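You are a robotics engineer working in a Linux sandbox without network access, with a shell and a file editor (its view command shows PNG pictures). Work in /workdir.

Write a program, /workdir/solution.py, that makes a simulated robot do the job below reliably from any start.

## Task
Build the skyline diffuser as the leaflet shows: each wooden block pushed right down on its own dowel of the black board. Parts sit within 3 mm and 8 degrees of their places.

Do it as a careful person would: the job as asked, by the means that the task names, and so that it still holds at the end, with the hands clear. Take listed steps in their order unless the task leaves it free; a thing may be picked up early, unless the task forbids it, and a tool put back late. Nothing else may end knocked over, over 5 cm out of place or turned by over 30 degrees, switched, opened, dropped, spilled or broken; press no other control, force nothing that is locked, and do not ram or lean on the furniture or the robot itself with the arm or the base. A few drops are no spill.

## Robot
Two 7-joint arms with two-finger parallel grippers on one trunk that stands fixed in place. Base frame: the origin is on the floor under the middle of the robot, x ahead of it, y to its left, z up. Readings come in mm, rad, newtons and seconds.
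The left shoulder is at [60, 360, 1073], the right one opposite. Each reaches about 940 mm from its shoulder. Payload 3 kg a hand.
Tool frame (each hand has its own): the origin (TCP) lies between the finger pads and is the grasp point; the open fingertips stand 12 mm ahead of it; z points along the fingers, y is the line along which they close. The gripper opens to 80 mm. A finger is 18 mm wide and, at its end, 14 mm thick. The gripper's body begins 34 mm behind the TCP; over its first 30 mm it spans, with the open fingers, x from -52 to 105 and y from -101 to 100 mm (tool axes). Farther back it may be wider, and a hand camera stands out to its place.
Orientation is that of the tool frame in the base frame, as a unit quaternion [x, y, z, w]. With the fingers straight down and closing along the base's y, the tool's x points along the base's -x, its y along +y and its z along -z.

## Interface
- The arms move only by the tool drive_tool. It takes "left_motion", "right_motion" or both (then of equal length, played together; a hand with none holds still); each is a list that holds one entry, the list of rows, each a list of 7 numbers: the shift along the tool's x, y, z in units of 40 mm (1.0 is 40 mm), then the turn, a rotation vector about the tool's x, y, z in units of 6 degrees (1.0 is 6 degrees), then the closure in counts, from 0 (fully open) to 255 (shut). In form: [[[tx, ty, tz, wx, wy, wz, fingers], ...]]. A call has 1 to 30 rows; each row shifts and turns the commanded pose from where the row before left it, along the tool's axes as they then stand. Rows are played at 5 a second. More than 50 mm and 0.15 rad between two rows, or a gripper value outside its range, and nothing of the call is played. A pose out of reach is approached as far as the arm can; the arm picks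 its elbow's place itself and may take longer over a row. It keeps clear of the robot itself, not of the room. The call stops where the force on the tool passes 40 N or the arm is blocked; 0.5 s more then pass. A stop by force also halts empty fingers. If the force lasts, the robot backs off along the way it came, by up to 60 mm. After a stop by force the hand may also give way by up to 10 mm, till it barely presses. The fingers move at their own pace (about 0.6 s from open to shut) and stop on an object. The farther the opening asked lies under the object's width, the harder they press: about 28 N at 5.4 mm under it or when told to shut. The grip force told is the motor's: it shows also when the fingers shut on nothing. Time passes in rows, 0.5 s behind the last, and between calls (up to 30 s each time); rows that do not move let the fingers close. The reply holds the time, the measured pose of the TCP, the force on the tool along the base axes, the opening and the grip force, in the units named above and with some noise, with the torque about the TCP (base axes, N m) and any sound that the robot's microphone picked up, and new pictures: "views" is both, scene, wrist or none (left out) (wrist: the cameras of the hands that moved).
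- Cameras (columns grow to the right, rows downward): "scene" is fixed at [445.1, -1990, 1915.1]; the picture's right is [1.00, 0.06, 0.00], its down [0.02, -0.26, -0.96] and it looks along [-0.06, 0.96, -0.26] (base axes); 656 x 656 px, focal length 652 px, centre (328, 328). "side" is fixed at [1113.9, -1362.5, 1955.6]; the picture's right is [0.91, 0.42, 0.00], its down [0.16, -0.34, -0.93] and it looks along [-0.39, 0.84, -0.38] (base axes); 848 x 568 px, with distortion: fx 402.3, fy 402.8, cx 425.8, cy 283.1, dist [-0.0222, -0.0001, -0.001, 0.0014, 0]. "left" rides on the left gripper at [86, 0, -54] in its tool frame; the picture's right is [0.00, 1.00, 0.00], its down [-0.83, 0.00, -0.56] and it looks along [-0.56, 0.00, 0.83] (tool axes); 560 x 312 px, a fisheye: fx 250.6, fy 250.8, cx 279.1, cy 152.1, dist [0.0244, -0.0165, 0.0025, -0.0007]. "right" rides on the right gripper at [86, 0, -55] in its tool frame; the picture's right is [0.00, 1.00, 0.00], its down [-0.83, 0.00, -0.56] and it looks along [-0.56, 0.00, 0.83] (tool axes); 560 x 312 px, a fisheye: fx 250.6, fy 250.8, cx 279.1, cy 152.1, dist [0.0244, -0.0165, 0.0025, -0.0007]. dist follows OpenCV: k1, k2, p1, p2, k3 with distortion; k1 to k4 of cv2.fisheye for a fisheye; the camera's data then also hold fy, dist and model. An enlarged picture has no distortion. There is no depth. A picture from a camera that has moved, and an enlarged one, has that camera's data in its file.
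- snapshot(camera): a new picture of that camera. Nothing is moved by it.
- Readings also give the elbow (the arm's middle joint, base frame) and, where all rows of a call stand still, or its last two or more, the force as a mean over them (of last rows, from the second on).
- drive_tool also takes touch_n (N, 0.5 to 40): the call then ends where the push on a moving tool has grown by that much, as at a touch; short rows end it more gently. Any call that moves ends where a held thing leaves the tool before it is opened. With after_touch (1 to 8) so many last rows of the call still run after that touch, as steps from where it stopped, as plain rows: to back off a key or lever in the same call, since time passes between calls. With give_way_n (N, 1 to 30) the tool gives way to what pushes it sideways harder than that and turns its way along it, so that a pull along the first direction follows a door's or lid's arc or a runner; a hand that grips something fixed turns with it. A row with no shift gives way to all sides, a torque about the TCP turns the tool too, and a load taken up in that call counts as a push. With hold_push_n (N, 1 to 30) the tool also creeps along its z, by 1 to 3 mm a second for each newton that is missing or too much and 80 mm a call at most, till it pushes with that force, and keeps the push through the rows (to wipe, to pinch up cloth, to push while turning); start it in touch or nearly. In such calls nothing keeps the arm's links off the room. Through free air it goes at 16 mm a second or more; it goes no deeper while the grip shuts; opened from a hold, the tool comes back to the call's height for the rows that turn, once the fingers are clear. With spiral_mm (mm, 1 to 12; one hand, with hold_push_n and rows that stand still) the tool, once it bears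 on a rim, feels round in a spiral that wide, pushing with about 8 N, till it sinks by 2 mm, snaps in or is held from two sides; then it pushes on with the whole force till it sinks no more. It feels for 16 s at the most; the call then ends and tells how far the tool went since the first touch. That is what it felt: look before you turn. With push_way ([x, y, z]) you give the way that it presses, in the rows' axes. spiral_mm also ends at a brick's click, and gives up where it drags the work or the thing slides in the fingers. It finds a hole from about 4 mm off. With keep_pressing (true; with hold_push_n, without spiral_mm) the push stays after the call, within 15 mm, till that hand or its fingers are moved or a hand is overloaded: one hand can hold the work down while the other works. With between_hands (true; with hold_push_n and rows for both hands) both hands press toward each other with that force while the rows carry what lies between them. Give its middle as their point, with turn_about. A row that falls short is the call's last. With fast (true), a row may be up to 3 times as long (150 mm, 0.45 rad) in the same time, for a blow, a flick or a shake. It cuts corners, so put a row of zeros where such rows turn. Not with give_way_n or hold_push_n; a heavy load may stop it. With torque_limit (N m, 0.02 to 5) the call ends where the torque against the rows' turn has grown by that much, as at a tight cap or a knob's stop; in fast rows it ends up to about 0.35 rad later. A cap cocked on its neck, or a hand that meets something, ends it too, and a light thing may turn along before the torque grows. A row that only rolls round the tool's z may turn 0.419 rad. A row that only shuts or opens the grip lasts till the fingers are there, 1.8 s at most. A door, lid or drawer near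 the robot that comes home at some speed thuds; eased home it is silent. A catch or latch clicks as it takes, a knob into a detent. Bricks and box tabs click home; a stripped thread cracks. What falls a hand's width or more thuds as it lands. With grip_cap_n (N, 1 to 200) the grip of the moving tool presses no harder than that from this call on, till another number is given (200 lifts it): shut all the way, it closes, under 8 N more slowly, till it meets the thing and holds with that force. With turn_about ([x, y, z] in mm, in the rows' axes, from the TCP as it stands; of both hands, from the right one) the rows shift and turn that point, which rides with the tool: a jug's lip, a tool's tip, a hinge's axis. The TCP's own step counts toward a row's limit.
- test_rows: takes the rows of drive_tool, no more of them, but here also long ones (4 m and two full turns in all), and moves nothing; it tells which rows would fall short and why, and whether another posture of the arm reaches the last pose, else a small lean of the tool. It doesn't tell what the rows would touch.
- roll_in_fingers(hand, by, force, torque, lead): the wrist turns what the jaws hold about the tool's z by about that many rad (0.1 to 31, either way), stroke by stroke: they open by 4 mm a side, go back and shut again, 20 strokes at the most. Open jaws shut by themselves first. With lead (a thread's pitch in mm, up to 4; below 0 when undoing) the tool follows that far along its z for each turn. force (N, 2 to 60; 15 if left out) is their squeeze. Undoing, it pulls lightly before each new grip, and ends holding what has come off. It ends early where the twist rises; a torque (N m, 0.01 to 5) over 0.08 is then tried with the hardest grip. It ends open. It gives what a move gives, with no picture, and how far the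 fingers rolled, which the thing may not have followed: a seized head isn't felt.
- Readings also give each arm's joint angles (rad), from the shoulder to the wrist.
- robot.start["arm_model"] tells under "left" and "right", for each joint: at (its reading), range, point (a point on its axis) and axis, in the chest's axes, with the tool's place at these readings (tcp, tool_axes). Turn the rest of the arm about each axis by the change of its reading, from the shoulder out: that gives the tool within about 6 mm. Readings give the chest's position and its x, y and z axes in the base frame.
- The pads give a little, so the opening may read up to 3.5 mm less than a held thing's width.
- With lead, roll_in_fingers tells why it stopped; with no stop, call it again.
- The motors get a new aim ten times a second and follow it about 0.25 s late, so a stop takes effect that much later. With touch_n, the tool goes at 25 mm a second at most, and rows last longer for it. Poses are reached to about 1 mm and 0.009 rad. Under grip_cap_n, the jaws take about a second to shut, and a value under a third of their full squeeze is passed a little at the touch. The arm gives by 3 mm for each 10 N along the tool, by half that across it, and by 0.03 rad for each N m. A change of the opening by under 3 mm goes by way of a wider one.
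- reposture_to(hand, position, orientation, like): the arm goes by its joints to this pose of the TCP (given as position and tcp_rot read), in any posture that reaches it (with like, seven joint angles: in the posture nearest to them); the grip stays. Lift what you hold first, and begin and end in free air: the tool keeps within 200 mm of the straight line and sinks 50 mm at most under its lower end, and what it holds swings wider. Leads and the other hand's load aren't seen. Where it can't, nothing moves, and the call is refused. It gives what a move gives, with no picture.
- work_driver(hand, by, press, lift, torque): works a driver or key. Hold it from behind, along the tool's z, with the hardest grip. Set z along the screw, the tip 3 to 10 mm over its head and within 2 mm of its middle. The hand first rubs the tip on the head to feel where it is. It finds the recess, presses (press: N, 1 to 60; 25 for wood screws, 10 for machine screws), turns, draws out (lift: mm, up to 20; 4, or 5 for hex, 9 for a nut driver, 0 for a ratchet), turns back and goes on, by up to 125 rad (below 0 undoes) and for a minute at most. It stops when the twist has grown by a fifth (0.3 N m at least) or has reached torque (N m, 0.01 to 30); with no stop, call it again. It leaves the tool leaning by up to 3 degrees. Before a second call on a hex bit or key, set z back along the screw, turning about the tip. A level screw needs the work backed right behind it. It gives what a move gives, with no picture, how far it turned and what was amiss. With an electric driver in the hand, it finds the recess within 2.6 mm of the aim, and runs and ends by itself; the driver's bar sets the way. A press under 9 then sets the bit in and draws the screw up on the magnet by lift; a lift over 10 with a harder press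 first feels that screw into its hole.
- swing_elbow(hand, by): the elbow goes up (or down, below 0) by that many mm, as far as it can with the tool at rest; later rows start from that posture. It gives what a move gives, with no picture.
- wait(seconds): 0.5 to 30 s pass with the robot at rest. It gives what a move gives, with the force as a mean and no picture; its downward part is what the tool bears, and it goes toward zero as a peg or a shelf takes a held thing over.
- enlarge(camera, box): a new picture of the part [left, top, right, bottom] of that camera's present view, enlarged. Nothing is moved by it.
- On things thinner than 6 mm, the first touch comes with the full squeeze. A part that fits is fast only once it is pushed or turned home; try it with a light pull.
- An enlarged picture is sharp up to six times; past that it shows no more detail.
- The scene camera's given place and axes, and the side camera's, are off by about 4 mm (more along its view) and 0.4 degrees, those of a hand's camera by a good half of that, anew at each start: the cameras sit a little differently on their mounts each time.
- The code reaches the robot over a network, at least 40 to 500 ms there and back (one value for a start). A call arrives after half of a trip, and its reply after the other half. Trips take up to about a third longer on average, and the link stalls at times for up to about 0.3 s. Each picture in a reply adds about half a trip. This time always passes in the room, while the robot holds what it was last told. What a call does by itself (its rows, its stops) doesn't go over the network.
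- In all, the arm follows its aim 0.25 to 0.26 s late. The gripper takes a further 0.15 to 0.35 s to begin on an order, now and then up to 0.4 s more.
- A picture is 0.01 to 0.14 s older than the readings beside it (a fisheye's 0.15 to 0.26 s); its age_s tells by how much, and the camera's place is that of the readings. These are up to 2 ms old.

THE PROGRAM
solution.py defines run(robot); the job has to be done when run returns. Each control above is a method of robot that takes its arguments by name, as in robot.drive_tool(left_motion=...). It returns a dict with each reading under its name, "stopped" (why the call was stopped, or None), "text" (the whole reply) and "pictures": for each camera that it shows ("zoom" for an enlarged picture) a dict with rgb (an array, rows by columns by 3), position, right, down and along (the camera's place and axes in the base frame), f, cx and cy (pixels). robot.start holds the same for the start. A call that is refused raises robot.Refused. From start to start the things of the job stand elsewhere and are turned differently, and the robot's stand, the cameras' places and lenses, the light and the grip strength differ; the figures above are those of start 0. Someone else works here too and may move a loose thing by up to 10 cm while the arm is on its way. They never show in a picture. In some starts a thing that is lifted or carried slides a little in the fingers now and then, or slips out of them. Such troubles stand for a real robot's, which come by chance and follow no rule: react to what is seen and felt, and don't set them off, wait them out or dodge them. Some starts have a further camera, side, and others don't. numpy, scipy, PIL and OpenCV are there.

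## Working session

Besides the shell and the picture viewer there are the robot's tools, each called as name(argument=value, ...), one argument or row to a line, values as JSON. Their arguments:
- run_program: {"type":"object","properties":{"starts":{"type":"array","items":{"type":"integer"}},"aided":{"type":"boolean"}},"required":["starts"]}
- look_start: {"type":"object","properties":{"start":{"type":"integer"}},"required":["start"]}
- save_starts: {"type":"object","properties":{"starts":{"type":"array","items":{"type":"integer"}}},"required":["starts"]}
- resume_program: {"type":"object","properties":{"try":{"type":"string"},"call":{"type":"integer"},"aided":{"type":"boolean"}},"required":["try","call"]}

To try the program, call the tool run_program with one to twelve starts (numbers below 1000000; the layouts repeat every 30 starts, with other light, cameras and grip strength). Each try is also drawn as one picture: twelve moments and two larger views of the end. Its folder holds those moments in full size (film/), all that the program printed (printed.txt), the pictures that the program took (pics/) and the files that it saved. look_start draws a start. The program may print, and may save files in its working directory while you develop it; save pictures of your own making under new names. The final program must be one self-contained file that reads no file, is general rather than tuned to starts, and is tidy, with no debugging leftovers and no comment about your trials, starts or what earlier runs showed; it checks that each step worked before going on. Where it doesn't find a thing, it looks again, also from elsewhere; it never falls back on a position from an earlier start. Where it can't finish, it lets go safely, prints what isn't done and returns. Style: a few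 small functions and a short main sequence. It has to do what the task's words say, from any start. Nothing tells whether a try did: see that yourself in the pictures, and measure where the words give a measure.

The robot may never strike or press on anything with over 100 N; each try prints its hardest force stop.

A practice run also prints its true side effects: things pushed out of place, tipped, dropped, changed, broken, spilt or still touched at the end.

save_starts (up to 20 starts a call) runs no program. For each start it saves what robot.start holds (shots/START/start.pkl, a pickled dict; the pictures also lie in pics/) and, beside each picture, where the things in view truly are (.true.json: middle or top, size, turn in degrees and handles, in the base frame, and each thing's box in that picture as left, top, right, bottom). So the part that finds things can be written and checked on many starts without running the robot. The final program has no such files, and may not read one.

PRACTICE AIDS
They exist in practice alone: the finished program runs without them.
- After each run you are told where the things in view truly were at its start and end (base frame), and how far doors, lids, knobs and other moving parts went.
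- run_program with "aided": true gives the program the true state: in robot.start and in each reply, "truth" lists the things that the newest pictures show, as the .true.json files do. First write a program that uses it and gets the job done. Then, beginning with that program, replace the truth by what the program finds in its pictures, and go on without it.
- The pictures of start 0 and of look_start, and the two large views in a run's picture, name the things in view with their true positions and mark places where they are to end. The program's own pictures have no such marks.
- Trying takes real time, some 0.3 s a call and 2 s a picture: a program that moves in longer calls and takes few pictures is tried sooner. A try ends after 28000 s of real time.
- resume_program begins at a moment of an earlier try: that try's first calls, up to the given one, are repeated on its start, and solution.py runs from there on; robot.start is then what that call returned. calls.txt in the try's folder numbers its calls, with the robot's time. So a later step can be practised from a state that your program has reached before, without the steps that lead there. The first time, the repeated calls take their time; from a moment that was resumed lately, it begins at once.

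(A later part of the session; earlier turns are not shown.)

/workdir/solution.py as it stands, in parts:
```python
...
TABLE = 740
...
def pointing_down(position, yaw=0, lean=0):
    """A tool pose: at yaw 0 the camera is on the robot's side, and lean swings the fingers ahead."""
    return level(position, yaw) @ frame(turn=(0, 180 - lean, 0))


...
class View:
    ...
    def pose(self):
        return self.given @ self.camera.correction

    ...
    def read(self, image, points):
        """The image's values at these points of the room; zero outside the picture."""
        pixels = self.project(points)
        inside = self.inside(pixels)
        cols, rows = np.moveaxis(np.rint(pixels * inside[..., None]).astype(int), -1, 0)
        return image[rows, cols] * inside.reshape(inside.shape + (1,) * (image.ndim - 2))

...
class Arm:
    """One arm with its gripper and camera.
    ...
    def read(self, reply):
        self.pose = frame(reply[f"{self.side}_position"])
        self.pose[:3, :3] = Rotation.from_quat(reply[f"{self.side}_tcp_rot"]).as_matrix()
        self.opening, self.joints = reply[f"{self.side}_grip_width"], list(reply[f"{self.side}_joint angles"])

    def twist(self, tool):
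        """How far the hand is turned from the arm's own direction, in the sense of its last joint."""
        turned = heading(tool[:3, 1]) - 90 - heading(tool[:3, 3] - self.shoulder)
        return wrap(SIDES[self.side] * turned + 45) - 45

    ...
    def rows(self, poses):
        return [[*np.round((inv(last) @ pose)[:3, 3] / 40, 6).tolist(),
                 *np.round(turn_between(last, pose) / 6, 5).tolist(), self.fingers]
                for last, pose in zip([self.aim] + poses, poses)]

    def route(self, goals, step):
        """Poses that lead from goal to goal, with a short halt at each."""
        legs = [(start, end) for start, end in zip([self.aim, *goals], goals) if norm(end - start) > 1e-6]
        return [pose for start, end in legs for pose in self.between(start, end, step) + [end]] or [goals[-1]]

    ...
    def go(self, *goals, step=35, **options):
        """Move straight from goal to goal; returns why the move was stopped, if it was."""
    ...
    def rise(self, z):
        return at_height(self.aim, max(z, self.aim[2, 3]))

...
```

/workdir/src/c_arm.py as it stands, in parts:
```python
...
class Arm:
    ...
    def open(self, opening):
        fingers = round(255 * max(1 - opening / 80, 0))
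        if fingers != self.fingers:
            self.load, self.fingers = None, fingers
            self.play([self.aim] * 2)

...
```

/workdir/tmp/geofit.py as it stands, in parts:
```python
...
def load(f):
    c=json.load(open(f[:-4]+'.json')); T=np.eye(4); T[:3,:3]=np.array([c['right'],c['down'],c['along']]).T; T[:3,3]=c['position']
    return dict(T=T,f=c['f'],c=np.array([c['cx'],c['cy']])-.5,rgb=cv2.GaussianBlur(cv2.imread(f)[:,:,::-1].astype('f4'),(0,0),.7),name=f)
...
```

```bash
cd /workdir; cat src/d_table.py; cat src/z_dev.py; cat mk.sh; cat tmp/ed.py
```

```text
# ---------------------------------------------------------------- what is on the table

ANY_TILT = (6, 6, 6, 10, 10, 10)


class Table:
    """What is known about the board and the blocks; views are the pictures of the last survey."""

    def __init__(self):
        self.board = None
        self.seated = set()
        self.loose = []
        self.views = []
        self.tried = []  # the tool's poses at the picks since a block was last seated

    def blocks(self, but=None):
        return [seated_block(self.board, cell) for cell in self.seated] + [b for b in self.loose if b is not but]

    def boxes(self, but=None, board_top=DOWEL_TIP):
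        return [board_box(self.board, board_top)] + [block.box for block in self.blocks(but)]

    def open_cells(self, kind):
        return [cell for cell in CELLS if CELLS[cell] == kind and cell not in self.seated]

    def missing(self, kind):
        return len(self.open_cells(kind)) - sum(block.kind == kind for block in self.loose)

    def skyline(self):
        """The height of the tallest thing."""
        return max([TABLE + DOWEL_TIP] + [block.top for block in self.blocks()])

    def find_board(self):
        """Find the board where it was last seen, or else anywhere; at first its plate tells which way round."""
        if self.board is None:
            rough = spot_board(self.views, (), 0)
            guesses = [max((rough @ turn for turn in QUARTER_TURNS), key=lambda pose: plate_shine(self.views, pose))]
        else:
            guesses = [self.board, spot_board(self.views, self.seated, heading(self.board[:3, 0]))]
        fits = [fit_board(self.views, guess, self.seated, []) for guess in guesses]
        board, share = max(fits, key=lambda pair: pair[1])
        if share < 0.35:
            raise Mishap("the board was not found")
        self.board = board

    def add_blocks(self, guess, slack, retries):
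        """Add missing blocks for as long as one of the poses that guess gives for their kind fits."""
        for kind in reversed(HEIGHT):
            while self.missing(kind) > 0:
                block = best_block(self.views, kind, guess(kind), slack, self.boxes(board_top=FLOOR), retries)
                if block is None:
                    break
                self.loose.append(block)

    def find_resting_blocks(self):
        """Keep the blocks that are still where they were, and seek the others on the table."""
        before, self.loose = self.loose, []
        board, known = self.boxes(board_top=FLOOR), [block for block in before if block.sure]
        for block in known:
            solids = board + [other.box for other in known if other is not block]
            again = best_block(self.views, block.kind, [block.pose], (2, 2, 1, 0.5, 0.5, 2), solids)
            if again and norm((again.pose - block.pose)[:3, 3]) < 5:
                self.loose.append(block)
        self.add_blocks(lambda kind: Search(self.views, kind, self.boxes()).resting(), (6, 6, 6, 2, 2, 10), 9)
        for block in self.loose:
            if not block.sure:
                block.pose, _ = fit(self.views, block.shape, block.pose, (3, 3, 3, 2, 2, 4), self.boxes(block, FLOOR))

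    def search(self, views, kind):
        """A search that passes over only what has the same colour."""
        return Search(views, kind, wood_boxes(self.board) + [b.box for b in self.blocks() if b.kind == kind])

    def find_other_blocks(self):
        """Look for missing blocks on their own dowels, and wherever they may have tumbled."""
        for cell, kind in CELLS.items():
            if cell not in self.seated and self.missing(kind) > 0 and self.is_seated(self.views, cell):
                self.seated.add(cell)
        self.add_blocks(lambda kind: self.search(self.views, kind).tumbled(self.boxes(board_top=FLOOR)), ANY_TILT, 24)

    def examine(self, views, block):
        """Settle from close pictures whether the block is there, how it rests and at which end its hole is."""
        self.loose.remove(block)
        solids, search = self.boxes(board_top=FLOOR), self.search(views, block.kind)
        guesses = [block.pose, *search.resting(), *search.tumbled(solids)]
        block = best_block(views, block.kind, guesses, ANY_TILT, solids, 45)
        if block:
            upper, lower = ([shows_hole(view, block, end, solids) for view in views] for end in (1, -1))
            if upper.count(True) - upper.count(False) > lower.count(True) - lower.count(False):
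                block.pose = block.pose @ UPSIDE_DOWN
            self.loose.append(block)

    def is_seated(self, views, cell):
        """Whether the pictures show this cell's block right down on its dowel."""
        block = seated_block(self.board, cell)
        hiders = wood_boxes(self.board)[:4] + [b.box for b in self.blocks() if norm(b.pose - block.pose) > 1]
        fits = [fit(views, block.shape, shifted(block.pose, (0, 0, up)), (0.7, 0.7, 4, 1, 1, 2), hiders, (3, 2, 1.5, 1))
                for up in (0, 8, 16)]
        pose, share = max(fits, key=lambda pair: pair[1])
        return share > 0.5 and norm((pose - block.pose)[:3, 3]) < 3 and agreement(views, block, hiders)[0] > 0.5

    def confirm(self, view, target):
        """Refine the blocks around the target in a close picture; tells whether that shows the target."""
        shown = False
        for block in self.loose:
            if norm((block.pose - target.pose)[:2, 3]) < 130:
                hiders = self.boxes(block, FLOOR)
                slack = (3, 3, 0.5, 0, 0, 4) if block.rests_flat else (3, 3, 1, 3, 3, 4)
                pose, share = fit([view], block.shape, block.pose, slack, hiders)
                if share > 0.65:
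                    block.pose = pose
                own, plain = agreement([view], block, hiders)
                if plain > 0.45 and share < 0.65:
                    block.sure = False
                    raise Mishap(f"one {block.kind} block is not where it was")
                shown |= block is target and share > 0.55 and share + own - plain > 1.1
        return shown

    def is_bare(self, place):
        """Whether the pictures show only the table top around this place."""
        points = np.array([(place[0] + x, place[1] + y, TABLE) for x in range(-40, 41, 4) for y in range(-40, 41, 4)])
        shown, bare = np.zeros(len(points), bool), np.zeros(len(points), bool)
        for view in self.views:
            seen = view.visible(points, self.boxes(), 5)
            shown |= seen
            bare |= seen & view.read(view.bare, points)
        return shown.mean() > 0.8 and bare[shown].mean() > 0.98

    def free_places(self, block):
        """Places on the table for this block, first those that are near, roomy and well in from the edge."""
        xs, ys = range(WORK_X[0] + 75, WORK_X[1] - 120, 30), range(*WORK_Y, 35)
        places = np.array(list(itertools.product(xs, ys, [TABLE])))
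        posts = [Box(frame(place + (0, 0, 20)), np.array([0, 0, 20])) for place in places]
        room = gaps(posts, self.boxes(block)).min(1)
        way = norm(places[:, :2] - block.pose[:2, 3], axis=1)
        order = np.argsort(0.1 * way - np.minimum(room, 110) - np.minimum(places[:, 0] - WORK_X[0], 110))
        return [places[i] for i in order if room[i] > 55 and way[i] > 60 and self.is_bare(places[i])
                and self.is_bare(places[i] + (0, 50 * np.sign(places[i, 1]), 0))]


# ---------------------------------------------------------------- deciding on the next trip

def seat_holds(arms, table, cell):
    return holds(arms, seated_block(table.board, cell), table.boxes(board_top=RAIL_TOP), play=SEAT_PLAY)


def pick_holds(arms, table, block, grips=None):
    """The holds on a loose block; those like one that has been tried more than once cost more."""
    def repeats(tool):
        return sum(norm((tool - other)[:3, 3]) < 20 and norm(turn_between(tool, other)) < 25 for other in table.tried)

    if block.rests_flat:
        found = holds(arms, block, table.boxes(block, RAIL_TOP), grips)
    else:
        found = holds(arms, block, table.boxes(block, FLOOR) + wood_boxes(table.board), grips)
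    return {key: (cost + 60 * max(repeats(tool) - 1, 0), tool) for key, (cost, tool) in found.items()}


def direct_trips(arms, table, blocks, cells):
    """Trips straight to a dowel, with blocks and cells paired so that the most of them can go that way."""
    picks = [pick_holds(arms, table, block) for block in blocks]
    puts = [seat_holds(arms, table, cell) for cell in cells]
    ways = [[trips(block, pick, put, cell) for cell, put in zip(cells, puts)] for block, pick in zip(blocks, picks)]
    sideways = [[block.pose[1, 3] - apply(table.board, cell_centre(cell))[1] for cell in cells] for block in blocks]
    costs = np.array([[some[0].cost if some else 1000 for some in line] for line in ways]) + np.square(sideways) / 1e4
    pairs = sorted(zip(*linear_sum_assignment(costs)), key=lambda pair: costs[pair])
    return [trip for i, j in pairs for trip in ways[i][j][:4]]


def stopovers(arms, table, block, picks, rests, onward=None):
    """Trips that leave the block on a free place in one of the rests, from where an onward hold can take it."""
    grips, obstacles = {grip for _, grip in picks}, table.boxes(block)
    for place in table.free_places(block)[:30:2] if picks else []:
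        goals = onward(place) if onward else None
        found = []
        for resting in [Block(block.kind, shifted(rest, place)) for rest in rests]:
            ways = trips(block, picks, holds(arms, resting, obstacles, grips))[:2]
            if ways and (goals is None or not goals.isdisjoint(holds(arms, resting, obstacles))):
                found += ways
        yield from sorted(found, key=lambda trip: trip.cost)[:4]


def aside(arms, table, block):
    """Trips that get a block out of the way; it is stood on its hole if one grip can do that."""
    def standing_holds(place):
        return set(holds(arms, Block(block.kind, shifted(upright[0], place)), table.boxes(block)))

    upright = standing(block.kind, 30)
    for grips in (FIRM_GRIPS, FINGERTIP_GRIPS):
        picks = pick_holds(arms, table, block, grips[block.kind])
        yield from stopovers(arms, table, block, picks, upright)
        if block.pose[2, 2] < 0.9:
            yield from stopovers(arms, table, block, picks, lying(45), standing_holds)


def blockers(arms, table, block):
    """The loose blocks near this one, first those in the way of its least hindered grip."""
    near = [other for other in table.loose if other is not block and norm((other.pose - block.pose)[:2, 3]) < 140]
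    near.sort(key=lambda other: norm((other.pose - block.pose)[:2, 3]))
    fixed = [board_box(table.board)] + [seated_block(table.board, cell).box for cell in table.seated]
    options = [(np.inf, [])]
    for cost, tool in holds(arms, block, fixed).values() if near else []:
        gap = gaps(hand_boxes(tool, WIDTH + PLAY), [other.box for other in near]).min(0)
        options.append((100 * (gap < LEAST_GAP).sum() + cost, [b for b, g in zip(near, gap) if g < LEAST_GAP]))
    worst = min(options, key=lambda option: option[0])[1]
    return worst, [other for other in near if other not in worst]


def possible_trips(arms, table, kind):
    """Trips that bring this step forward: tumbled blocks first, then to a dowel, then by way of the table."""
    for block in sorted(table.loose, key=lambda block: -block.pose[2, 3]):
        if not block.rests_flat:
            yield from aside(arms, table, block)
    blocks, cells = [block for block in table.loose if block.kind == kind], table.open_cells(kind)
    if not blocks:
        raise Mishap(f"the next {kind} block was not found")
    yield from direct_trips(arms, table, blocks, cells)
    seats = {key for cell in cells for key in seat_holds(arms, table, cell)}
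    for block in blocks:
        if block.pose[2, 2] > 0.9:
            picks = pick_holds(arms, table, block)
            yield from stopovers(arms, table, block, picks, standing(kind, 30), lambda place: seats)
        else:
            yield from aside(arms, table, block)
    for groups in zip(*[blockers(arms, table, block) for block in blocks]):
        for other in itertools.chain(*groups):
            yield from aside(arms, table, other)


# ================= development wrapper (not part of the solution) =================
import time as _time, traceback as _tb, pickle as _pk, builtins as _bi
np.set_printoptions(precision=1, suppress=True, linewidth=170)
_LOG = []
def _log(*a):
    with open('log.txt', 'a') as f: f.write(' '.join(str(x) for x in a) + '\n')
def _p(T): return f'{np.round(T[:3,3],1)} y{heading(T[:3,0]):.1f} t{np.degrees(np.arccos(np.clip(abs(T[2,2]),-1,1))):.1f}'
_N = dict(calls=0, t=0, pic=0, t0=_time.time())
_VIEWS = []
def _wrap(owner, name, after):
    f = getattr(owner, name) if owner is not None else globals()[name]
    def g(*a, **k):
        r = f(*a, **k); after(r, *a, **k); return r
    if owner is None: globals()[name] = g
    else: setattr(owner, name, g)
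class _Robot:
    def __init__(s, r): s.r = r; s.start = r.start; s.Refused = r.Refused
    def __getattr__(s, n):
        f = getattr(s.r, n)
        def g(**k):
            r = f(**k); _N['calls'] += 1; _N['t'] = r.get('t', _N['t'])
            extra = [l for l in r['text'].split('\n') if not l.startswith(('left_', 'right_', 'chest', 't:', 'left joints', 'right joints', 'stopped in', 'every row', 'stops so', 'truth'))]
            if n == 'drive_tool':
                h = 'left' if 'left_motion' in k else 'right'
                _log(f"   c{_N['calls']} {_N['t']} {h[0]} {r[h+'_position']} F{r[h+'_force']} w{r[h+'_grip_width']} g{r[h+'_gripper_force']} j{np.round(r[h+'_joint angles'][:3],1)}", {a: b for a, b in k.items() if 'motion' not in a and a != 'push_way'} or '', ('STOP ' + r['stopped'][:110].replace('the force on the tool changed by as much as was asked','touch')[:90]) if r['stopped'] else '', extra or '')
            elif n == 'reposture_to': _log('REPOSTURE', r[k['hand'] + '_position'], r[k['hand'] + '_joint angles'], r['stopped'], extra)
            elif n == 'test_rows' and extra: _log(f"   c{_N['calls']} test", extra[0][:200])
            return r
        return g
def _look(v, arm, *a):
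    v.n = _N['pic']; _N['pic'] += 1; v.meta = dict(n=v.n, given=v.given, cam=v.camera, hand=np.array([arm.opening])); _VIEWS.append(v.meta); _log(f"   c{_N['calls']} look #{v.n} {arm.side[0]}")
_wrap(Arm, 'look', _look)
def _overlay(v, things, name):
    im = np.clip((v.rgb / 255) ** .8 * 275, 0, 255).astype('u1')
    for shape, pose, hid in things:
        pts, _ = outline(v, shape, pose, hid)
        for p in v.project(apply(pose, pts))[::2]: cv2.circle(im, tuple(int(x * 16) for x in p), 10, (0, 255, 0), -1, cv2.LINE_AA, 4)
    cv2.imwrite(f'v{v.n:03d}_{name}.jpg', im[:, :, ::-1])
def _scene(t): return [(b.shape, b.pose, t.boxes(b)) for b in t.loose] + [(board_shape(CELLS.keys() - t.seated), t.board, [b.box for b in t.blocks()])]
def _list(t): return f'{len(t.loose)} + {len(t.seated)} ' + '; '.join(f'{b.kind} {_p(b.pose)}' for b in t.loose)
def _surv(r, t, *a):
    _log('SURVEY board', _p(t.board), _list(t))
    for v in t.views: _overlay(v, _scene(t), 'survey')
_wrap(Table, 'find_resting_blocks', _surv)
_wrap(Table, 'find_other_blocks', _surv)
_wrap(None, 'fit_board', lambda r, views, board, *a, **k: _log('  board', _p(r[0]), 'share %.2f' % r[1], 'moved', (r[0] - board)[:2, 3]))
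_wrap(Job, 'calibrate', lambda r, j, arm: _log('CALIB', arm.side, arm.camera.correction[:3, 3], np.round(turn_between(np.eye(4), arm.camera.correction), 2).tolist()))
_wrap(Job, 'choose', lambda t, *a: _log('TRIP', t.arm.side, t.block.kind, _p(t.block.pose), '->', t.cell or _p(t.goal), 'cost %.0f' % t.cost, 'pick', _p(t.pick), 'put', _p(t.put), 'cpu', round(_time.process_time())))
_confirm = Table.confirm
def _conf(t, v, b):
    v.meta['held'] = ('close', b.kind, b.pose, [(x.pose, x.half) for x in t.boxes(b, FLOOR)]); r = None
    try: r = _confirm(t, v, b); return r
    finally:
        _log('  close', r, _p(b.pose), 'share %.2f' % fit([v], b.shape, b.pose, (.1,)*6, t.boxes(b, FLOOR), (1,))[1], 'own %.2f plain %.2f' % agreement([v], b, t.boxes(b, FLOOR))); _overlay(v, _scene(t), 'close')
Table.confirm = _conf
def _meas(r, v, load):
    held = load.pose
    _log('  held', r[0][:3, 3], 'change', (r[0] - held)[:3, 3], held[:3,:3] @ turn_between(held, r[0]), 'share %.2f' % r[1]); _overlay(v, [(load.shape, v.tool @ r[0], [])], 'held')
    v.meta['held'] = ('held', load.kind, held, r[0])
_wrap(None, 'held_pose', _meas)
def _seated(r, t, views, cell):
    _log('  seated?', cell, r)
    if len(views) == 1: views[0].meta['held'] = ('seat', cell, t.board, set(t.seated)); _overlay(views[0], [(seated_block(t.board, cell).shape, seated_block(t.board, cell).pose, [])], 'seat')
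_wrap(Table, 'is_seated', _seated)
def _hole(r, v, b, end, h):
    if r or (r is not None and not b.stands): _log('  hole?', v.n, b.kind, _p(b.pose), end, r)
def _exam(r, t, views, b):
    _log('EXAMINED', b.kind, _p(b.pose), '->', len(t.loose), t.loose and (t.loose[-1].kind, _p(t.loose[-1].pose), t.loose[-1].pose[:3, 2].round(1)))
    for v in views: _overlay(v, _scene(t), 'exam')
_wrap(Table, 'examine', _exam)
_wrap(None, 'shows_hole', _hole)
_init = Mishap.__init__
def _truth(tag):
    r = _N.get('robot')
    if r is None or 'truth' not in r.start: return None
    th = r.snapshot(camera='scene')['truth']; _N['calls'] += 1
    th = th if isinstance(th, list) else list(th.values())
    bd = [t for t in th if 'board' in t['name']]
    if bd: _N['bd'] = bd[0]
    bd = _N['bd']; B = level((*bd['centre'][:2], TABLE), bd['yaw'] + 90); ok = set(); rest = []; worst = 0
    for t in th:
        k = t['name'].split()[0]
        if k not in HEIGHT: continue
        d, c = min((norm(seated_block(B, c).pose[:3, 3] - t['centre']), c) for c in CELLS if CELLS[c] == k)
        if d < 3 and t['tilt'] < 6 and abs(wrap(t['yaw'] - bd['yaw'], 90)) < 6: ok.add(c); worst = max(worst, d)
        else: rest.append(f"{k} {[int(x) for x in t['centre']]} y{t['yaw']:.0f} t{t['tilt']:.0f}")
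    _log(tag, 'TRUE board', bd['centre'][:2], bd['yaw'] + 90, 'seated', len(ok), 'worst %.1f' % worst, '; '.join(rest))
    return len(ok), round(float(worst), 1), round(_time.time() - _N['t0'])
def _dump(): _pk.dump([dict({k: x for k, x in m.items() if k != 'cam'}, corr=m['cam'].correction, place=m['cam'].place, grey=m['cam'].grey) for m in _VIEWS], open('views.pkl', 'wb'))
def _mis(s, *a): _init(s, *a); _dump(); _log('MISHAP', *a); _truth(' ')
Mishap.__init__ = _mis
_run = run
def run(robot):
    t0 = _time.process_time()
    _N['robot'] = robot; _truth('START')
    try: _run(_Robot(robot))
    except Exception: _log(_tb.format_exc()); print(_tb.format_exc()[-600:])
    finally:
        _log('cpu', round(_time.process_time() - t0), 'peak MB', __import__('resource').getrusage(0).ru_maxrss // 1024); print('END', _truth('END'))
        _dump()
#!/bin/bash
cd /workdir; if [ "$1" = final ]; then cat src/[a-f]_*.py > solution.py; else cat src/[a-f]_*.py src/z_dev.py $1 > solution.py; fi; python3 -c "import solution" && wc -l solution.py
def sub(f,a,b):
    f='/workdir/src/'+f; s=open(f).read(); assert s.count(a)==1,(f,a,s.count(a)); open(f,'w').write(s.replace(a,b))
def cut(f,a,b,new):
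    f='/workdir/src/'+f; s=open(f).read(); assert s.count(a)==1,(f,a,s.count(a)); i=s.index(a); j=s.index(b,i+1) if b else len(s); open(f,'w').write(s[:i]+new+s[j:])
A,B,C,D,J,Z='a_base.py','b_vision.py','c_arm.py','d_table.py','e_job.py','z_dev.py'
```

```bash
cd /workdir; cat src/b_vision.py; cat tmp/dev.py
```

```text
# ---------------------------------------------------------------- pictures

def camera_pose(picture):
    pose = frame(picture["position"])
    pose[:3, :3] = np.column_stack([picture["right"], picture["down"], picture["along"]])
    return pose


class Camera:
    """A hand camera: its nominal place on the tool, its calibration and its colour cast."""

    def __init__(self, place):
        self.place = place
        self.correction = np.eye(4)
        self.grey = None


class View:
    """An undistorted picture of a hand camera."""

    def __init__(self, picture, camera, opening):
        self.camera, self.f = camera, picture["f"]
        self.centre = np.array([picture["cx"], picture["cy"]]) - 0.5
        self.given = camera_pose(picture)
        self.tool = self.given @ inv(camera.place)
        self.rgb = cv2.GaussianBlur(picture["rgb"].astype(np.float32), (0, 0), 0.7)
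        self.size = self.rgb.shape[:2]
        self.hand = finger_boxes(self.tool, opening) + [Box.between(self.tool, (-21, -102, -34), (21, 102, -64))]
        if camera.grey is None:
            self.learn_grey()

    @property
    def pose(self):
        return self.given @ self.camera.correction

    @property
    def eye(self):
        return self.pose[:3, 3]

    def project(self, points):
        local = apply(inv(self.pose), points)
        return self.f * local[..., :2] / np.maximum(local[..., 2:], 1) + self.centre

    def inside(self, pixels, margin=0):
        return ((pixels >= margin) & (pixels <= np.array(self.size[::-1]) - 1 - margin)).all(-1)

    def read(self, image, points):
        """The image's values at these points of the room; zero outside the picture."""
        pixels = self.project(points)
        inside = self.inside(pixels)
        cols, rows = np.moveaxis(np.rint(pixels * inside[..., None]).astype(int), -1, 0)
        return image[rows, cols] * inside.reshape(inside.shape + (1,) * (image.ndim - 2))

    def visible(self, points, boxes, margin=1.5):
        return self.inside(self.project(points), 4) & ~hidden(points, self.eye, self.hand + list(boxes), margin)

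    def cover(self, boxes, margin=0):
        """The pixels that these boxes take up."""
        mask = np.zeros(self.size, np.uint8)
        for box in boxes:
            outline = cv2.convexHull(self.project(box.corners(margin)).astype(np.float32))
            cv2.fillConvexPoly(mask, np.rint(outline).astype(np.int32), 1)
        return mask > 0

    def learn_grey(self):
        """Take the table, the least coloured of what is light on it, as the measure of the light's colour."""
        points = np.array([(x, self.eye[1] + y, TABLE) for x in range(580, 920, 10) for y in range(-300, 301, 10)])
        colours = self.read(self.rgb, points[self.visible(points, [])]) + 1
        colours = colours[colours.sum(1) > 0.7 * np.percentile(colours.sum(1), 75)]
        warmth = colours[:, 0] / colours[:, 2]
        self.camera.grey = np.median(colours[warmth < np.percentile(warmth, 60)], axis=0)

    @cached_property
    def tones(self):
        """Redness, yellowness and lightness, each as a logarithm and relative to the table."""
        red, green, blue = np.moveaxis((cv2.GaussianBlur(self.rgb, (0, 0), 0.8) + 1) / self.camera.grey, -1, 0)
        return np.log(red / green), np.log(green / blue), np.log((red + green + blue) / 3)

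    @cached_property
    def paint(self):
        """Which pixels have the colour of each kind of block; bare wood counts as cream."""
        red, yellow, light = self.tones
        teal = red < -0.15
        orange = red + 0.15 * light > 0.42
        cream = ~teal & ~orange & (yellow > 0.14) & (yellow > 1.5 * red) & (red < 0.3) & (light > -1.6)
        brown = ~orange & ~cream & (red > 0.17)
        return {"cream": cream, "orange": orange, "brown": brown, "teal": teal}

    @cached_property
    def plain(self):
        """The pixels that show neither a block's colour nor the hand."""
        return ~np.any(list(self.paint.values()), axis=0) & ~self.cover(self.hand, 2)

    @cached_property
    def bare(self):
        """The pixels that show the table top, with nothing coloured, dark or thin close by."""
        red, yellow, light = self.tones
        even = np.abs(light - cv2.GaussianBlur(light, (0, 0), 4)) < 0.12
        grey = self.plain & (np.abs(red) < 0.12) & (np.abs(yellow) < 0.15) & (light > -0.55)
        return cv2.erode((grey & even).astype(np.uint8), np.ones((5, 5))) > 0


# ---------------------------------------------------------------- fitting outlines to edges

def outline(view, shape, pose, hiders):
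    """Visible points on the outlines of the shape's convex solids and flat faces, and their normals in the picture."""
    points, normals = [np.empty((0, 3))], [np.empty((0, 2))]
    for solid in shape:
        pixels = view.project(apply(pose, solid))
        if len(solid) == 4 and cv2.contourArea(pixels.astype(np.float32), True) < 1.5 * np.ptp(pixels, axis=0).max():
            continue  # a face that is turned away, or seen edge on
        first = cv2.convexHull(pixels.astype(np.float32), returnPoints=False)[:, 0]
        second = np.roll(first, -1)
        runs = pixels[second] - pixels[first]
        lengths = norm(runs, axis=1) + 1e-9
        ends = np.cumsum(lengths)
        along = np.linspace(0, ends[-1], int(np.clip(ends[-1] / 3, 8, 200)), endpoint=False) + 1e-6
        edge = np.minimum(np.searchsorted(ends, along), len(ends) - 1)
        rest = ((ends[edge] - along) / lengths[edge])[:, None]
        points.append(solid[first[edge]] * rest + solid[second[edge]] * (1 - rest))
        normals.append(runs[edge][:, ::-1] * (1, -1) / lengths[edge, None])
    points, normals = np.vstack(points), np.vstack(normals)
    seen = view.visible(apply(pose, points), hiders)
    return points[seen], normals[seen]


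def contrast(view, pixels, normals, offsets):
    """The strength of the colour step across each normal, at offsets half a pixel apart."""
    offsets = np.r_[offsets[0] - 1, offsets[0] - 0.5, offsets, offsets[-1] + 0.5, offsets[-1] + 1]
    line = pixels[:, None] + normals[:, None] * offsets[:, None]
    tangents = (normals[:, ::-1] * (1, -1))[:, None]
    colours = np.mean([cv2.remap(view.rgb, (line + side * tangents).astype(np.float32), None, cv2.INTER_LINEAR,
                                 borderMode=cv2.BORDER_REPLICATE) for side in (-1.5, 0, 1.5)], axis=0)
    return norm(colours[:, 4:] - colours[:, :-4], axis=2)


def find_edges(view, pixels, normals, reach):
    """How far along its normal each point's edge lies, and a weight that is zero where there is none."""
    offsets = np.arange(-np.ceil(reach) - 0.5, np.ceil(reach) + 0.6, 0.5)
    steps = contrast(view, pixels, normals, offsets)
    peaks = (steps[:, 1:-1] >= steps[:, :-2]) & (steps[:, 1:-1] > steps[:, 2:])
    best = np.argmax(peaks * np.sqrt(steps[:, 1:-1]) * np.exp(-0.5 * (offsets[1:-1] / reach) ** 2), axis=1)
    rows = np.arange(len(best))
    before, peak, after = steps[rows, best], steps[rows, best + 1], steps[rows, best + 2]
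    between = np.clip(0.25 * (before - after) / np.minimum(before - 2 * peak + after, -1e-6), -0.25, 0.25)
    return offsets[best + 1] + between, peaks[rows, best] * np.clip((peak - 3) / 10, 0, 1)


def fit(views, shape, pose, slack, hiders=(), reaches=(4, 3, 2, 1.5, 1, 1), axes=np.eye(4), camera_slack=None):
    """Move a shape until its outlines lie on the pictures' edges.

    slack is the doubt about the pose's shift and turn, in the given axes; reaches are how far, in mm,
    edges are sought in each round. With camera_slack the camera is calibrated along with the pose.
    Returns the pose and the share of the outline that lies on an edge.
    """
    to_axes = block_diag(*[axes[:3, :3].T @ pose[:3, :3]] * 2, np.eye(6))
    prior = to_axes.T @ np.diag(np.maximum(np.r_[slack, camera_slack or [0] * 6], 1e-3) ** -2) @ to_axes
    moved, share = np.zeros(12), 0
    for reach in reaches:
        rows, misses, weights, hits = [], [], [], []
        for view in views:
            points, normals = outline(view, shape, pose, hiders)
            if len(points) == 0:
                continue
            to_camera = inv(view.pose) @ pose
            local = apply(to_camera, points)
            scale = view.f / np.median(local[:, 2])
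            miss, weight = find_edges(view, view.project(apply(pose, points)), normals, max(reach * scale, 1.5))
            slope = view.f / local[:, 2:] * np.c_[normals, -(normals * local[:, :2]).sum(1) / local[:, 2]]
            own = slope @ to_camera[:3, :3]
            rows.append(np.c_[own, np.radians(np.cross(points, own)), -slope, -np.radians(np.cross(local, slope))])
            misses.append(miss)
            weights.append(np.c_[weight, np.full(len(miss), max(reach * scale / 2, 0.6))])
            hits.append((weight > 0) & (np.abs(miss) < max(0.8 * scale, 1)))
        if not rows:
            return pose, 0
        rows, misses, (weight, spread) = np.vstack(rows), np.concatenate(misses), np.vstack(weights).T
        step = np.zeros(12)
        for _ in range(4):
            trust = 0.2 * weight / (1 + ((misses - rows @ step) / spread) ** 2) ** 2
            step = np.linalg.solve(rows.T @ (rows * trust[:, None]) + prior, rows.T @ (misses * trust) - prior @ moved)
        moved += step
        pose = pose @ frame(step[:3], step[3:6])
        if camera_slack:
            views[0].camera.correction = views[0].camera.correction @ frame(step[6:9], step[9:])
        share = np.concatenate(hits).mean()
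    return pose, share


# ---------------------------------------------------------------- the board

def board_shape(bare_cells):
    """The top of each rail, and the tip of each dowel that is still bare."""
    profile = ((RAIL_INSIDE, -1.8), (RAIL_INSIDE + 1.8, 0), (BOARD_HALF - 1.8, 0), (BOARD_HALF, -1.8))
    rail = [(x, y, RAIL_TOP - 0.3 + z) for x, z in profile for y in (-90, 90)]
    ring = np.array([(np.cos(a), np.sin(a), 0) for a in np.linspace(0, 2 * np.pi, 16, endpoint=False)])
    dowel = np.vstack([ring * 3.8 + (0, 0, DOWEL_TIP - FLOOR - 1.1), ring * 2.7 + (0, 0, DOWEL_TIP - FLOOR)])
    return [apply(turn, rail) for turn in QUARTER_TURNS] + [dowel + cell_centre(cell) for cell in bare_cells]


def fit_board(views, board, seated, hiders, reaches=(4, 3, 3, 2, 1.5, 1, 1), camera_slack=None):
    """Refine the board's place, from a few offsets since its edges lie close together."""
    joints = [Box.between(board @ turn, (80, 80, 0), (104, 104, RAIL_TOP)) for turn in QUARTER_TURNS]
    hiders = joints + [seated_block(board, cell).box for cell in seated] + hiders
    camera, correction, found = views[0].camera, views[0].camera.correction, []
    for offset in ((0, 0, 0), (3, 0, 0), (-3, 0, 0), (0, 3, 0), (0, -3, 0)):
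        camera.correction = correction
        pose, share = fit(views, board_shape(CELLS.keys() - seated), shifted(board, offset), (10, 10, 0, 0, 0, 5),
                          hiders, reaches, camera_slack=camera_slack)
        found.append((pose, share, camera.correction))
        if share > 0.96:
            break
    pose, share, camera.correction = max(found, key=lambda result: result[1])
    return pose, share


def spot_board(views, seated, about_yaw):
    """Roughly where the board is, turned by under 45 degrees from about_yaw, by its rails and its blocks' tops."""
    xs, ys = np.meshgrid(np.arange(450, 1050, 2.0), np.arange(-400, 450, 2.0), indexing="ij")
    floor = np.dstack([xs, ys, np.full_like(xs, TABLE)])
    across = np.stack(np.meshgrid(*[np.arange(-160, 161, 2.0)] * 2, indexing="ij"), -1)

    def from_above(kind, height):
        layers = [view.read(view.paint[kind], floor + (0, 0, height)) for view in views]
        return np.mean(layers, axis=0, dtype=np.float32)

    def matches(image, pattern):
        return cv2.filter2D(image, -1, pattern, borderType=cv2.BORDER_CONSTANT)

    wood = from_above("cream", RAIL_TOP)
    tops = {kind: from_above(kind, FLOOR + HEIGHT[kind]) for kind in {CELLS[cell] for cell in seated}}
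    best = (-np.inf, None)
    for yaw in about_yaw + np.arange(-45, 45, 2):
        local = across @ level((0, 0, 0), yaw)[:2, :2]
        out = np.abs(local).max(-1)
        rails, beside = (out > 85) & (out < 99), (out > 70) & (out < 82) | (out > 102) & (out < 114)
        match = matches(wood, rails / rails.sum() - beside / beside.sum())
        for kind, image in tops.items():
            squares = [np.abs(local - cell_centre(cell)[:2]).max(-1) < 20 for cell in seated if CELLS[cell] == kind]
            match += matches(image, np.any(squares, axis=0) / rails.sum() * 2)
        if match.max() > best[0]:
            best = (match.max(), level(floor[np.unravel_index(match.argmax(), match.shape)], yaw))
    return best[1]


def plate_shine(views, board):
    """How much brighter and yellower than the black floor the plate's cell looks."""
    points = apply(board, [cell_centre(PLATE) + (x, y, 0) for x in (-12, 12) for y in (-12, 0, 12)])
    return np.mean([np.median(view.read(view.tones[1] + view.tones[2] + 1, points)) for view in views])


# ---------------------------------------------------------------- the blocks

def standing(kind, step):
    """Poses of a block that stands on the ground, one for each step of yaw."""
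    return [level((0, 0, HEIGHT[kind] / 2), yaw) for yaw in range(0, 90, step)]


def lying(step, full_turn=360):
    return [level((0, 0, WIDTH / 2), yaw) @ frame(turn=(0, 90, 0)) for yaw in range(0, full_turn, step)]


def agreement(views, block, hiders):
    """The shares of the block's visible faces that have its colour and that have no block's colour."""
    grid = np.array([p for p in itertools.product((-1, -0.7, 0, 0.7, 1), repeat=3) if np.sum(np.abs(p) == 1) == 1])
    points, normals = apply(block.pose, grid * block.half), np.trunc(grid) @ block.pose[:3, :3].T
    own, plain = [], []
    for view in views:
        rays = view.eye - points
        seen = ((normals * rays).sum(1) > 0.25 * norm(rays, axis=1)) & view.visible(points, hiders, 0.5)
        own.extend(view.read(view.paint[block.kind], points[seen]))
        plain.extend(view.read(view.plain, points[seen]))
    return (np.mean(own), np.mean(plain)) if len(own) >= 4 else (0, 0)


class Search:
    """Guesses at one more block of a kind, from its colour where no known box explains that."""
    LATTICE = np.array([p for p in itertools.product((-1, 0, 1), repeat=3) if np.sum(np.abs(p)) >= 2])

    def __init__(self, views, kind, known):
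        self.views, self.kind = views, kind
        self.maps = [(view.paint[kind] & ~view.cover(known + view.hand, 1.5)).astype(np.int8) - view.plain
                     for view in views]

    def votes(self, points):
        """For each picture: 1 where it shows that colour, -1 where it shows no block."""
        return np.array([view.read(image, points) for view, image in zip(self.views, self.maps)])

    def middles(self, step, heights):
        """The points of a grid at which a block's middle may be."""
        grid = np.stack(np.meshgrid(np.arange(*WORK_X, step), np.arange(*WORK_Y, step), heights), -1).reshape(-1, 3)
        votes = self.votes(grid)
        return grid[((votes > 0).sum(0) >= 2) & ((votes < 0).sum(0) <= len(self.views) // 4)]

    def scores(self, places, turns):
        half = Block(self.kind, np.eye(4)).half
        within, around = (self.votes(places[:, None] + self.LATTICE * (half + more) @ turns.swapaxes(-1, -2))
                          for more in (-4, 6))
        return (within - (around > 0)).mean(2).sum(0)

    def resting(self):
        """The likeliest few poses in which the block stands or lies on the table."""
        guesses, chosen = [], []
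        for rests in (standing(self.kind, 10), lying(10, 180)):
            places = self.middles(4, TABLE + 3 + rests[0][2, 3])
            for rest in rests:
                scores = self.scores(places, rest[:3, :3])
                guesses += [(scores[i], shifted(rest, places[i] - rest[:3, 3])) for i in np.argsort(-scores)[:20]]
        for score, pose in sorted(guesses, key=lambda guess: -guess[0]):
            near = [other for other in chosen if norm((pose - other)[:3, 3]) < 60]
            alike = [norm((pose - other)[:3, 3]) < 12 and norm(turn_between(pose, other)) < 15 for other in near]
            if score > 0.3 and len(chosen) < 6 and len(near) < 3 and not any(alike):
                chosen.append(pose)
        return chosen

    def narrow_down(self, middles, random):
        """A likely pose at any tilt: random ones are drawn, and then ever closer around the best of them."""
        places, turns = random.choice(middles, 4000), Rotation.random(4000, random_state=random)
        for spread in (8, 6, 4, 3, 2, 1.5, 1):
            best = np.argsort(-self.scores(places, turns.as_matrix()))[:50].repeat(30)
            places = places[best] + random.normal(0, spread, (len(best), 3))
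            turns = turns[best] * Rotation.from_rotvec(random.normal(0, 2 * spread, (len(best), 3)), degrees=True)
        best = self.scores(places, turns.as_matrix()).argmax()
        return frame(places[best], turns[best].as_rotvec(degrees=True))

    def tumbled(self, solids):
        """Likely poses at any tilt, at three spots on or against the solids and at three on the open table."""
        random, reach = np.random.default_rng(0), norm(Block(self.kind, np.eye(4)).half)
        middles = self.middles(6, np.arange(TABLE + 15, TABLE + 170, 6))
        inside, propped = (hidden(middles, middles + 1e-3, solids, margin) for margin in (10, reach + 10))
        for spots in (middles[propped & ~inside], middles[~propped & (middles[:, 2] < TABLE + reach + 10)]):
            for _ in range(3):
                if len(spots):
                    poses = [self.narrow_down(spots, random) for _ in range(3)]
                    spots = spots[norm(spots - poses[-1][:3, 3], axis=1) > 40]
                    yield from poses


def best_block(views, kind, guesses, slack, solids, retries=0):
    """The guess that fits the pictures best once refined, and rests on something; None if none does.

    While the fit is poor, retries start a little off the best pose; a near cube is also tried on its other sides.
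    """
    def refine(pose):
        block = Block(kind, pose if pose[2, 2] >= 0 else pose @ UPSIDE_DOWN, sure=False)
        block.pose, share = fit(views, block.shape, block.pose, slack, solids)
        own, plain = agreement(views, block, solids)
        gap = gaps([block.box], solids).min()
        supported = gap > -5 and block.bottom > TABLE - 6 and (gap < 20 or block.bottom < TABLE + 12)
        if supported and own > 0.5 and plain < 0.25:
            found.append((share + 0.5 * (own - plain) + 0.05 * block.stands, share, block))
            found.sort(key=lambda result: -result[0])

    found = []
    for guess in guesses:
        refine(guess)
    sides = itertools.cycle([(0, 0, 0)] + [(90, 0, 0), (0, 90, 0)] * (abs(HEIGHT[kind] - WIDTH) < 20))
    for offset, side in zip(np.random.default_rng(0).normal(0, slack, (retries, 6)), sides):
        if found and found[0][1] < 0.8:
            best = found[0][2].pose @ frame(turn=side)
            refine(frame(best[:3, 3] + offset[:3] / 3, 0.7 * offset[3:]) @ frame(-best[:3, 3]) @ best)
    return next((block for _, share, block in found if share > 0.5), None)


def held_pose(view, load):
    """The pose in the tool's frame of a held block, which may have slid or swung, and how well that fits."""
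    found = []
    for x, z, swing in itertools.product((0, -5, 5, -10, 10), (0, 6, -5, 12), (0, -8, 8, -16, 16)):
        start = view.tool @ frame(turn=(0, swing, 0)) @ shifted(load.pose, (x, 0, z))
        found.append(fit([view], load.shape, start, (5, 0.7, 5, 1, 6, 1), (), (3, 2, 1.5, 1, 0.7), view.tool))
        if found[-1][1] > 0.93:
            break
    pose, share = max(found, key=lambda pair: pair[1])
    return inv(view.tool) @ pose, share


def shows_hole(view, block, end, hiders):
    """Whether the block's end toward +z (end is 1) or -z (-1) has a dark spot in its middle; None if not in view."""
    disc = np.array([(r * np.cos(a), r * np.sin(a), 0) for r in (0.5, 1) for a in np.arange(8) * np.pi / 4])
    middle = np.array([0, 0, end * block.half[2]])
    eye = apply(inv(block.pose), view.eye) - middle
    if end * eye[2] < 0.35 * norm(eye) or not view.visible(apply(block.pose, middle + 8 * disc), hiders).all():
        return None
    middles = middle + np.array([(x, y, 0) for x in range(-3, 4) for y in range(-3, 4)])[:, None]
    spot, around = (view.read(view.tones[2], apply(block.pose, middles + disc * r)) for r in (2.5, 11))
    return (np.percentile(around, 25, axis=1) - spot.mean(1)).max() > 0.3
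import sys, json, glob, re, time, pickle, numpy as np, cv2
src=''.join(open(f).read() for f in sorted(glob.glob('/workdir/src/[a-f]_*.py')))
exec(compile(src,'src','exec'))
np.set_printoptions(precision=1,suppress=True,linewidth=150)
def load(f):
    c=json.load(open(f[:-4]+'.json')); c['rgb']=cv2.imread(f)[:,:,::-1].copy(); return c
class Run:
    def __init__(s,run):
        s.dir=run if '/' in run else '/workdir/runs/'+run
        s.meta=pickle.load(open(s.dir+'/views.pkl','rb')); s.files=sorted(glob.glob(s.dir+'/pics/*zoom.png'),key=lambda f:int(f.split('/')[-1].split('_')[0]))
        s.log=open(s.dir+'/log.txt').read().split('\n'); s.cams={}
        s.side={int(m[1]):m[2] for l in s.log if (m:=re.search(r'look #(\d+) (\w)',l))}
    def view(s,n):
        m=s.meta[n]; k=s.side[n]
        if k not in s.cams: c=s.cams[k]=Camera(m['place']); c.correction=m['corr']; c.grey=m['grey']
        v=View(load(s.files[n]),s.cams[k],float(m['hand'][0])); v.held=m.get('held'); return v
    def truths(s):
        out=[]
        for i,l in enumerate(s.log):
            if (m:=re.search(r'TRUE board \[([-\d.]+), ([-\d.]+)\] ([-\d.]+)',l)):
                B=level((float(m[1]),float(m[2]),TABLE),float(m[3]))
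                bl=[Block(k,level((int(x),int(y),int(z)+(.5 if k in('orange','teal') else 0)),int(w))@frame(turn=(0,int(t),0))) for k,x,y,z,w,t in re.findall(r'(\w+) \[(-?\d+), (-?\d+), (-?\d+)\] y(-?\d+) t(\d+)',l)]
                out.append((i,B,bl))
        return out
def errors(found,true):
    out=[]
    for t in true:
        c=[b for b in found if b.kind==t.kind]
        b=min(c,key=lambda b:norm((b.pose-t.pose)[:3,3])) if c else None
        d=(b.pose-t.pose)[:3,3] if b else np.full(3,99.)
        out.append((t.kind[0],t.pose[:2,3].astype(int),d,wrap(heading(b.pose[:3,0])-heading(t.pose[:3,0]),90) if b else 0))
    return out
def report(found,true,lim=1.8):
    e=errors(found,true); return f'n={len(found)}/{len(true)} '+'; '.join(f'{k}{p} {d} {w:.0f}' for k,p,d,w in e if norm(d)>lim or abs(w)>3)
def draw(view,things,scale=1,labels=False):
    im=np.clip(view.rgb*1.25,0,255).astype('u1')
    if labels:
        im=im//3
        for k,c in zip(HEIGHT,((255,255,150),(255,100,0),(150,40,160),(0,200,200))): im[view.paint[k]]=c
    im=cv2.resize(im,None,fx=scale,fy=scale,interpolation=cv2.INTER_CUBIC)
    for shape,pose,hid in things:
        pts,_=outline(view,shape,pose,hid)
        for p in view.project(apply(pose,pts)): cv2.circle(im,tuple(int(v) for v in ((p+.5)*scale-.5)*16),8,(0,255,0),-1,cv2.LINE_AA,4)
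    return im[:,:,::-1]
def grid(ims,cols,f='/workdir/tmp/a.png'):
    ims=list(ims)+[ims[0]*0]*(-len(ims)%cols); cv2.imwrite(f,np.vstack([np.hstack(ims[i:i+cols]) for i in range(0,len(ims),cols)]))
def pstr(T): return f'{np.round(T[:3,3],1)} yaw {heading(T[:3,0]):.1f} tilt {np.degrees(np.arccos(np.clip(T[2,2],-1,1))):.1f}'
def layout(n):
    d=json.load(open(glob.glob(f'/workdir/shots/{n}/pics/*scene*.true.json')[0])); th=d['things']
    b=[t for t in th if 'board' in t['name']][0]
    return level((*b['centre'][:2],TABLE),b['yaw']+90),[Block(k,level((*t['centre'][:2],t['foot_top_z'][0]+HEIGHT[k]/2),t['yaw'])) for t in th if (k:=t['name'].split()[0]) in HEIGHT]
class FakeArm(Arm):
    def __init__(s,side): s.side=side; s.shoulder=np.array([60,360*SIDES[side],1073.]); s.load=None; s.opening=50
ARMS=[FakeArm(s) for s in SIDES]
def state(R,line):
    """the table as it truly was at the last TRUE line before this log line (tilts are only rough)"""
    i,B,bl=[t for t in R.truths() if t[0]<=line][-1]; T=Table(); T.board=B; T.loose=bl
    for l in R.log[:i]:
        if (m:=re.match(r'  seated\? \((\d), (\d)\) True',l)): T.seated.add((int(m[1]),int(m[2])))
    return T
```

```bash
cd /workdir; export OMP_NUM_THREADS=1 OPENBLAS_NUM_THREADS=1; cat tmp/cat.py; ls runs/019_start145/pics/*.png | xargs -n1 basename | tr '\n' ' '; P=runs/019_start145/pics; python3 tmp/cat.py tmp/a.png 3 0.55 $P/283_zoom.png $P/289_zoom.png $P/292_zoom.png $P/295_zoom.png $P/304_zoom.png $P/275_zoom.png; python3 - <<'E'
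import json,numpy as np
for n in (283,289,292,295,304):
    d=json.load(open(f'/workdir/runs/019_start145/pics/{n}_zoom.json')); print(n,{k:d[k] for k in ('position','along','right')})
E
```

```text
import sys, cv2, numpy as np
# cat.py out cols scale files...
out,cols,sc=sys.argv[1],int(sys.argv[2]),float(sys.argv[3])
ims=[cv2.imread(f) for f in sys.argv[4:]]
ims=[cv2.resize(i,None,fx=sc,fy=sc,interpolation=cv2.INTER_CUBIC if sc>1 else cv2.INTER_AREA) for i in ims]
H=max(i.shape[0] for i in ims);W=max(i.shape[1] for i in ims)
rows=(len(ims)+cols-1)//cols
o=np.zeros((rows*H,cols*W,3),'u1')
for k,(i,f) in enumerate(zip(ims,sys.argv[4:])):
    y,x=k//cols*H,k%cols*W;o[y:y+i.shape[0],x:x+i.shape[1]]=i
    cv2.putText(o,f.split('/')[-1][:-4],(x+3,y+14),0,0.45,(0,255,255),1)
cv2.imwrite(out,o)
000_left.png 000_right.png 000_scene.png 000_side.png 006_zoom.png 008_zoom.png 011_zoom.png 015_zoom.png 017_zoom.png 020_zoom.png 041_zoom.png 043_zoom.png 046_zoom.png 048_zoom.png 052_zoom.png 055_zoom.png 057_zoom.png 060_zoom.png 064_zoom.png 067_zoom.png 069_zoom.png 073_zoom.png 075_zoom.png 077_zoom.png 083_zoom.png 087_zoom.png 090_zoom.png 099_zoom.png 106_zoom.png 109_zoom.png 113_zoom.png 122_zoom.png 126_zoom.png 130_zoom.png 133_zoom.png 142_zoom.png 148_zoom.png 151_zoom.png 160_zoom.png 162_zoom.png 165_zoom.png 169_zoom.png 171_zoom.png 173_zoom.png 177_zoom.png 179_zoom.png 181_zoom.png 186_zoom.png 189_zoom.png 192_zoom.png 201_zoom.png 207_zoom.png 215_zoom.png 218_zoom.png 220_zoom.png 224_zoom.png 226_zoom.png 228_zoom.png 231_zoom.png 233_zoom.png 235_zoom.png 239_zoom.png 243_zoom.png 246_zoom.png 253_zoom.png 264_zoom.png 268_zoom.png 271_zoom.png 275_zoom.png 283_zoom.png 289_zoom.png 292_zoom.png 295_zoom.png 304_zoom.png 283 {'position': [729.5, -7.4, 882.3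], 'along': [-0.0213, 0.9151, -0.4026], 'right': [-0.9996, -0.0256, -0.0052]}
289 {'position': [475.9, 411.0, 883.0], 'along': [0.8966, -0.2648, -0.3549], 'right': [0.2799, 0.96, -0.0093]}
292 {'position': [475.4, 412.5, 767.4], 'along': [0.8948, -0.2706, -0.355], 'right': [0.2863, 0.9581, -0.0088]}
295 {'position': [661.4, 143.6, 984.9], 'along': [-0.0118, 0.3516, -0.9361], 'right': [0.9989, 0.0459, 0.0048]}
304 {'position': [643.1, 45.6, 994.4], 'along': [0.0017, 0.3567, -0.9342], 'right': [0.9991, 0.0391, 0.0168]}
```

View /workdir/tmp/a.png

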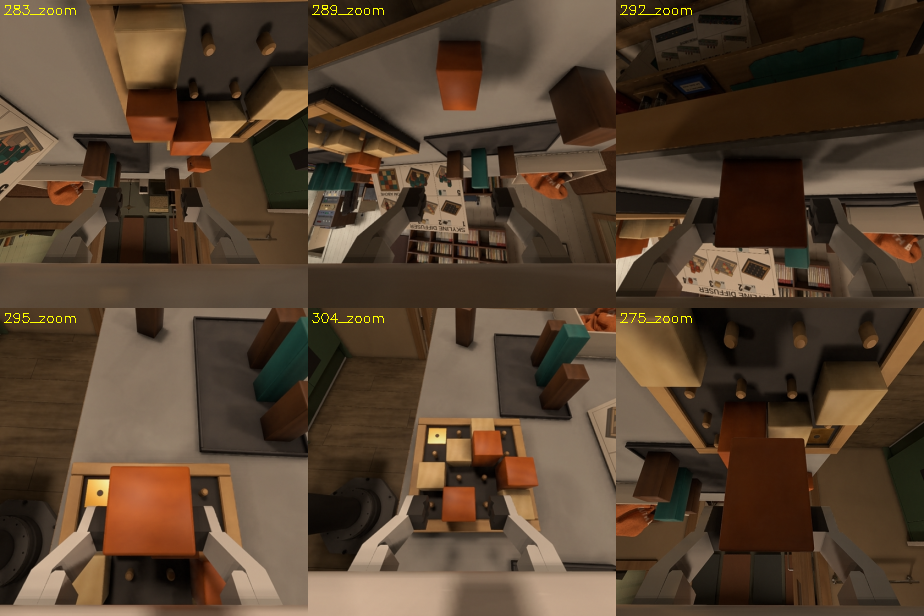

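```bash
cd /workdir; cat src/[a-e]_*.py > solution.py; cat >> solution.py <<'E'

def run(robot):
    np.set_printoptions(precision=2, suppress=True, linewidth=170)
    print([k for k in robot.start])
    r = robot.wait(seconds=0.5)
    if 'arm_model' in robot.start: print(np.array(robot.start['arm_model']['left']['range']).tolist())
    arm = Arm.__new__(Arm); arm.robot, arm.side = robot, 'left'; arm.read(r); arm.aim = arm.pose; arm.fingers = 112; arm.load = None
    arm.shoulder = np.array([60, 360, 1073.])
    def show(tag): print(tag, arm.pose[:3, 3], 'z', arm.pose[:3, 2], 'y', arm.pose[:3, 1], 'j', np.array(arm.joints), 'twist %.0f' % arm.twist(arm.pose))
    show('begin')
    arm.go(arm.rise(TABLE + 220)); show('risen')
    goal = pointing_down((735, 90, TABLE + 330), 0, -5)
    poses = arm.route([goal], 35)
    print(len(poses), robot.test_rows(left_motion=[arm.rows(poses)])['text'][:900])
    print(arm.go(goal)); show('after')
    print(arm.go(goal)); show('after2')
    print(robot.test_rows(left_motion=[arm.rows(arm.route([goal], 35))])['text'][:900])
E
python3 -c "
import pickle,numpy as np
s=pickle.load(open('shots/0/start.pkl','rb')); print(s['arm_model']['left']['range'], s['arm_model']['right']['range'])"
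```

```text
[[-2.86234, 2.86234], [-1.72788, 1.72788], [-2.86234, 2.86234], [0.10472, 3.03687], [-2.86234, 2.86234], [-0.57596, 3.12414], [-3.64774, 2.07694]] [[-2.86234, 2.86234], [-1.72788, 1.72788], [-2.86234, 2.86234], [0.10472, 3.03687], [-2.86234, 2.86234], [-0.57596, 3.12414], [-3.64774, 2.07694]]
```

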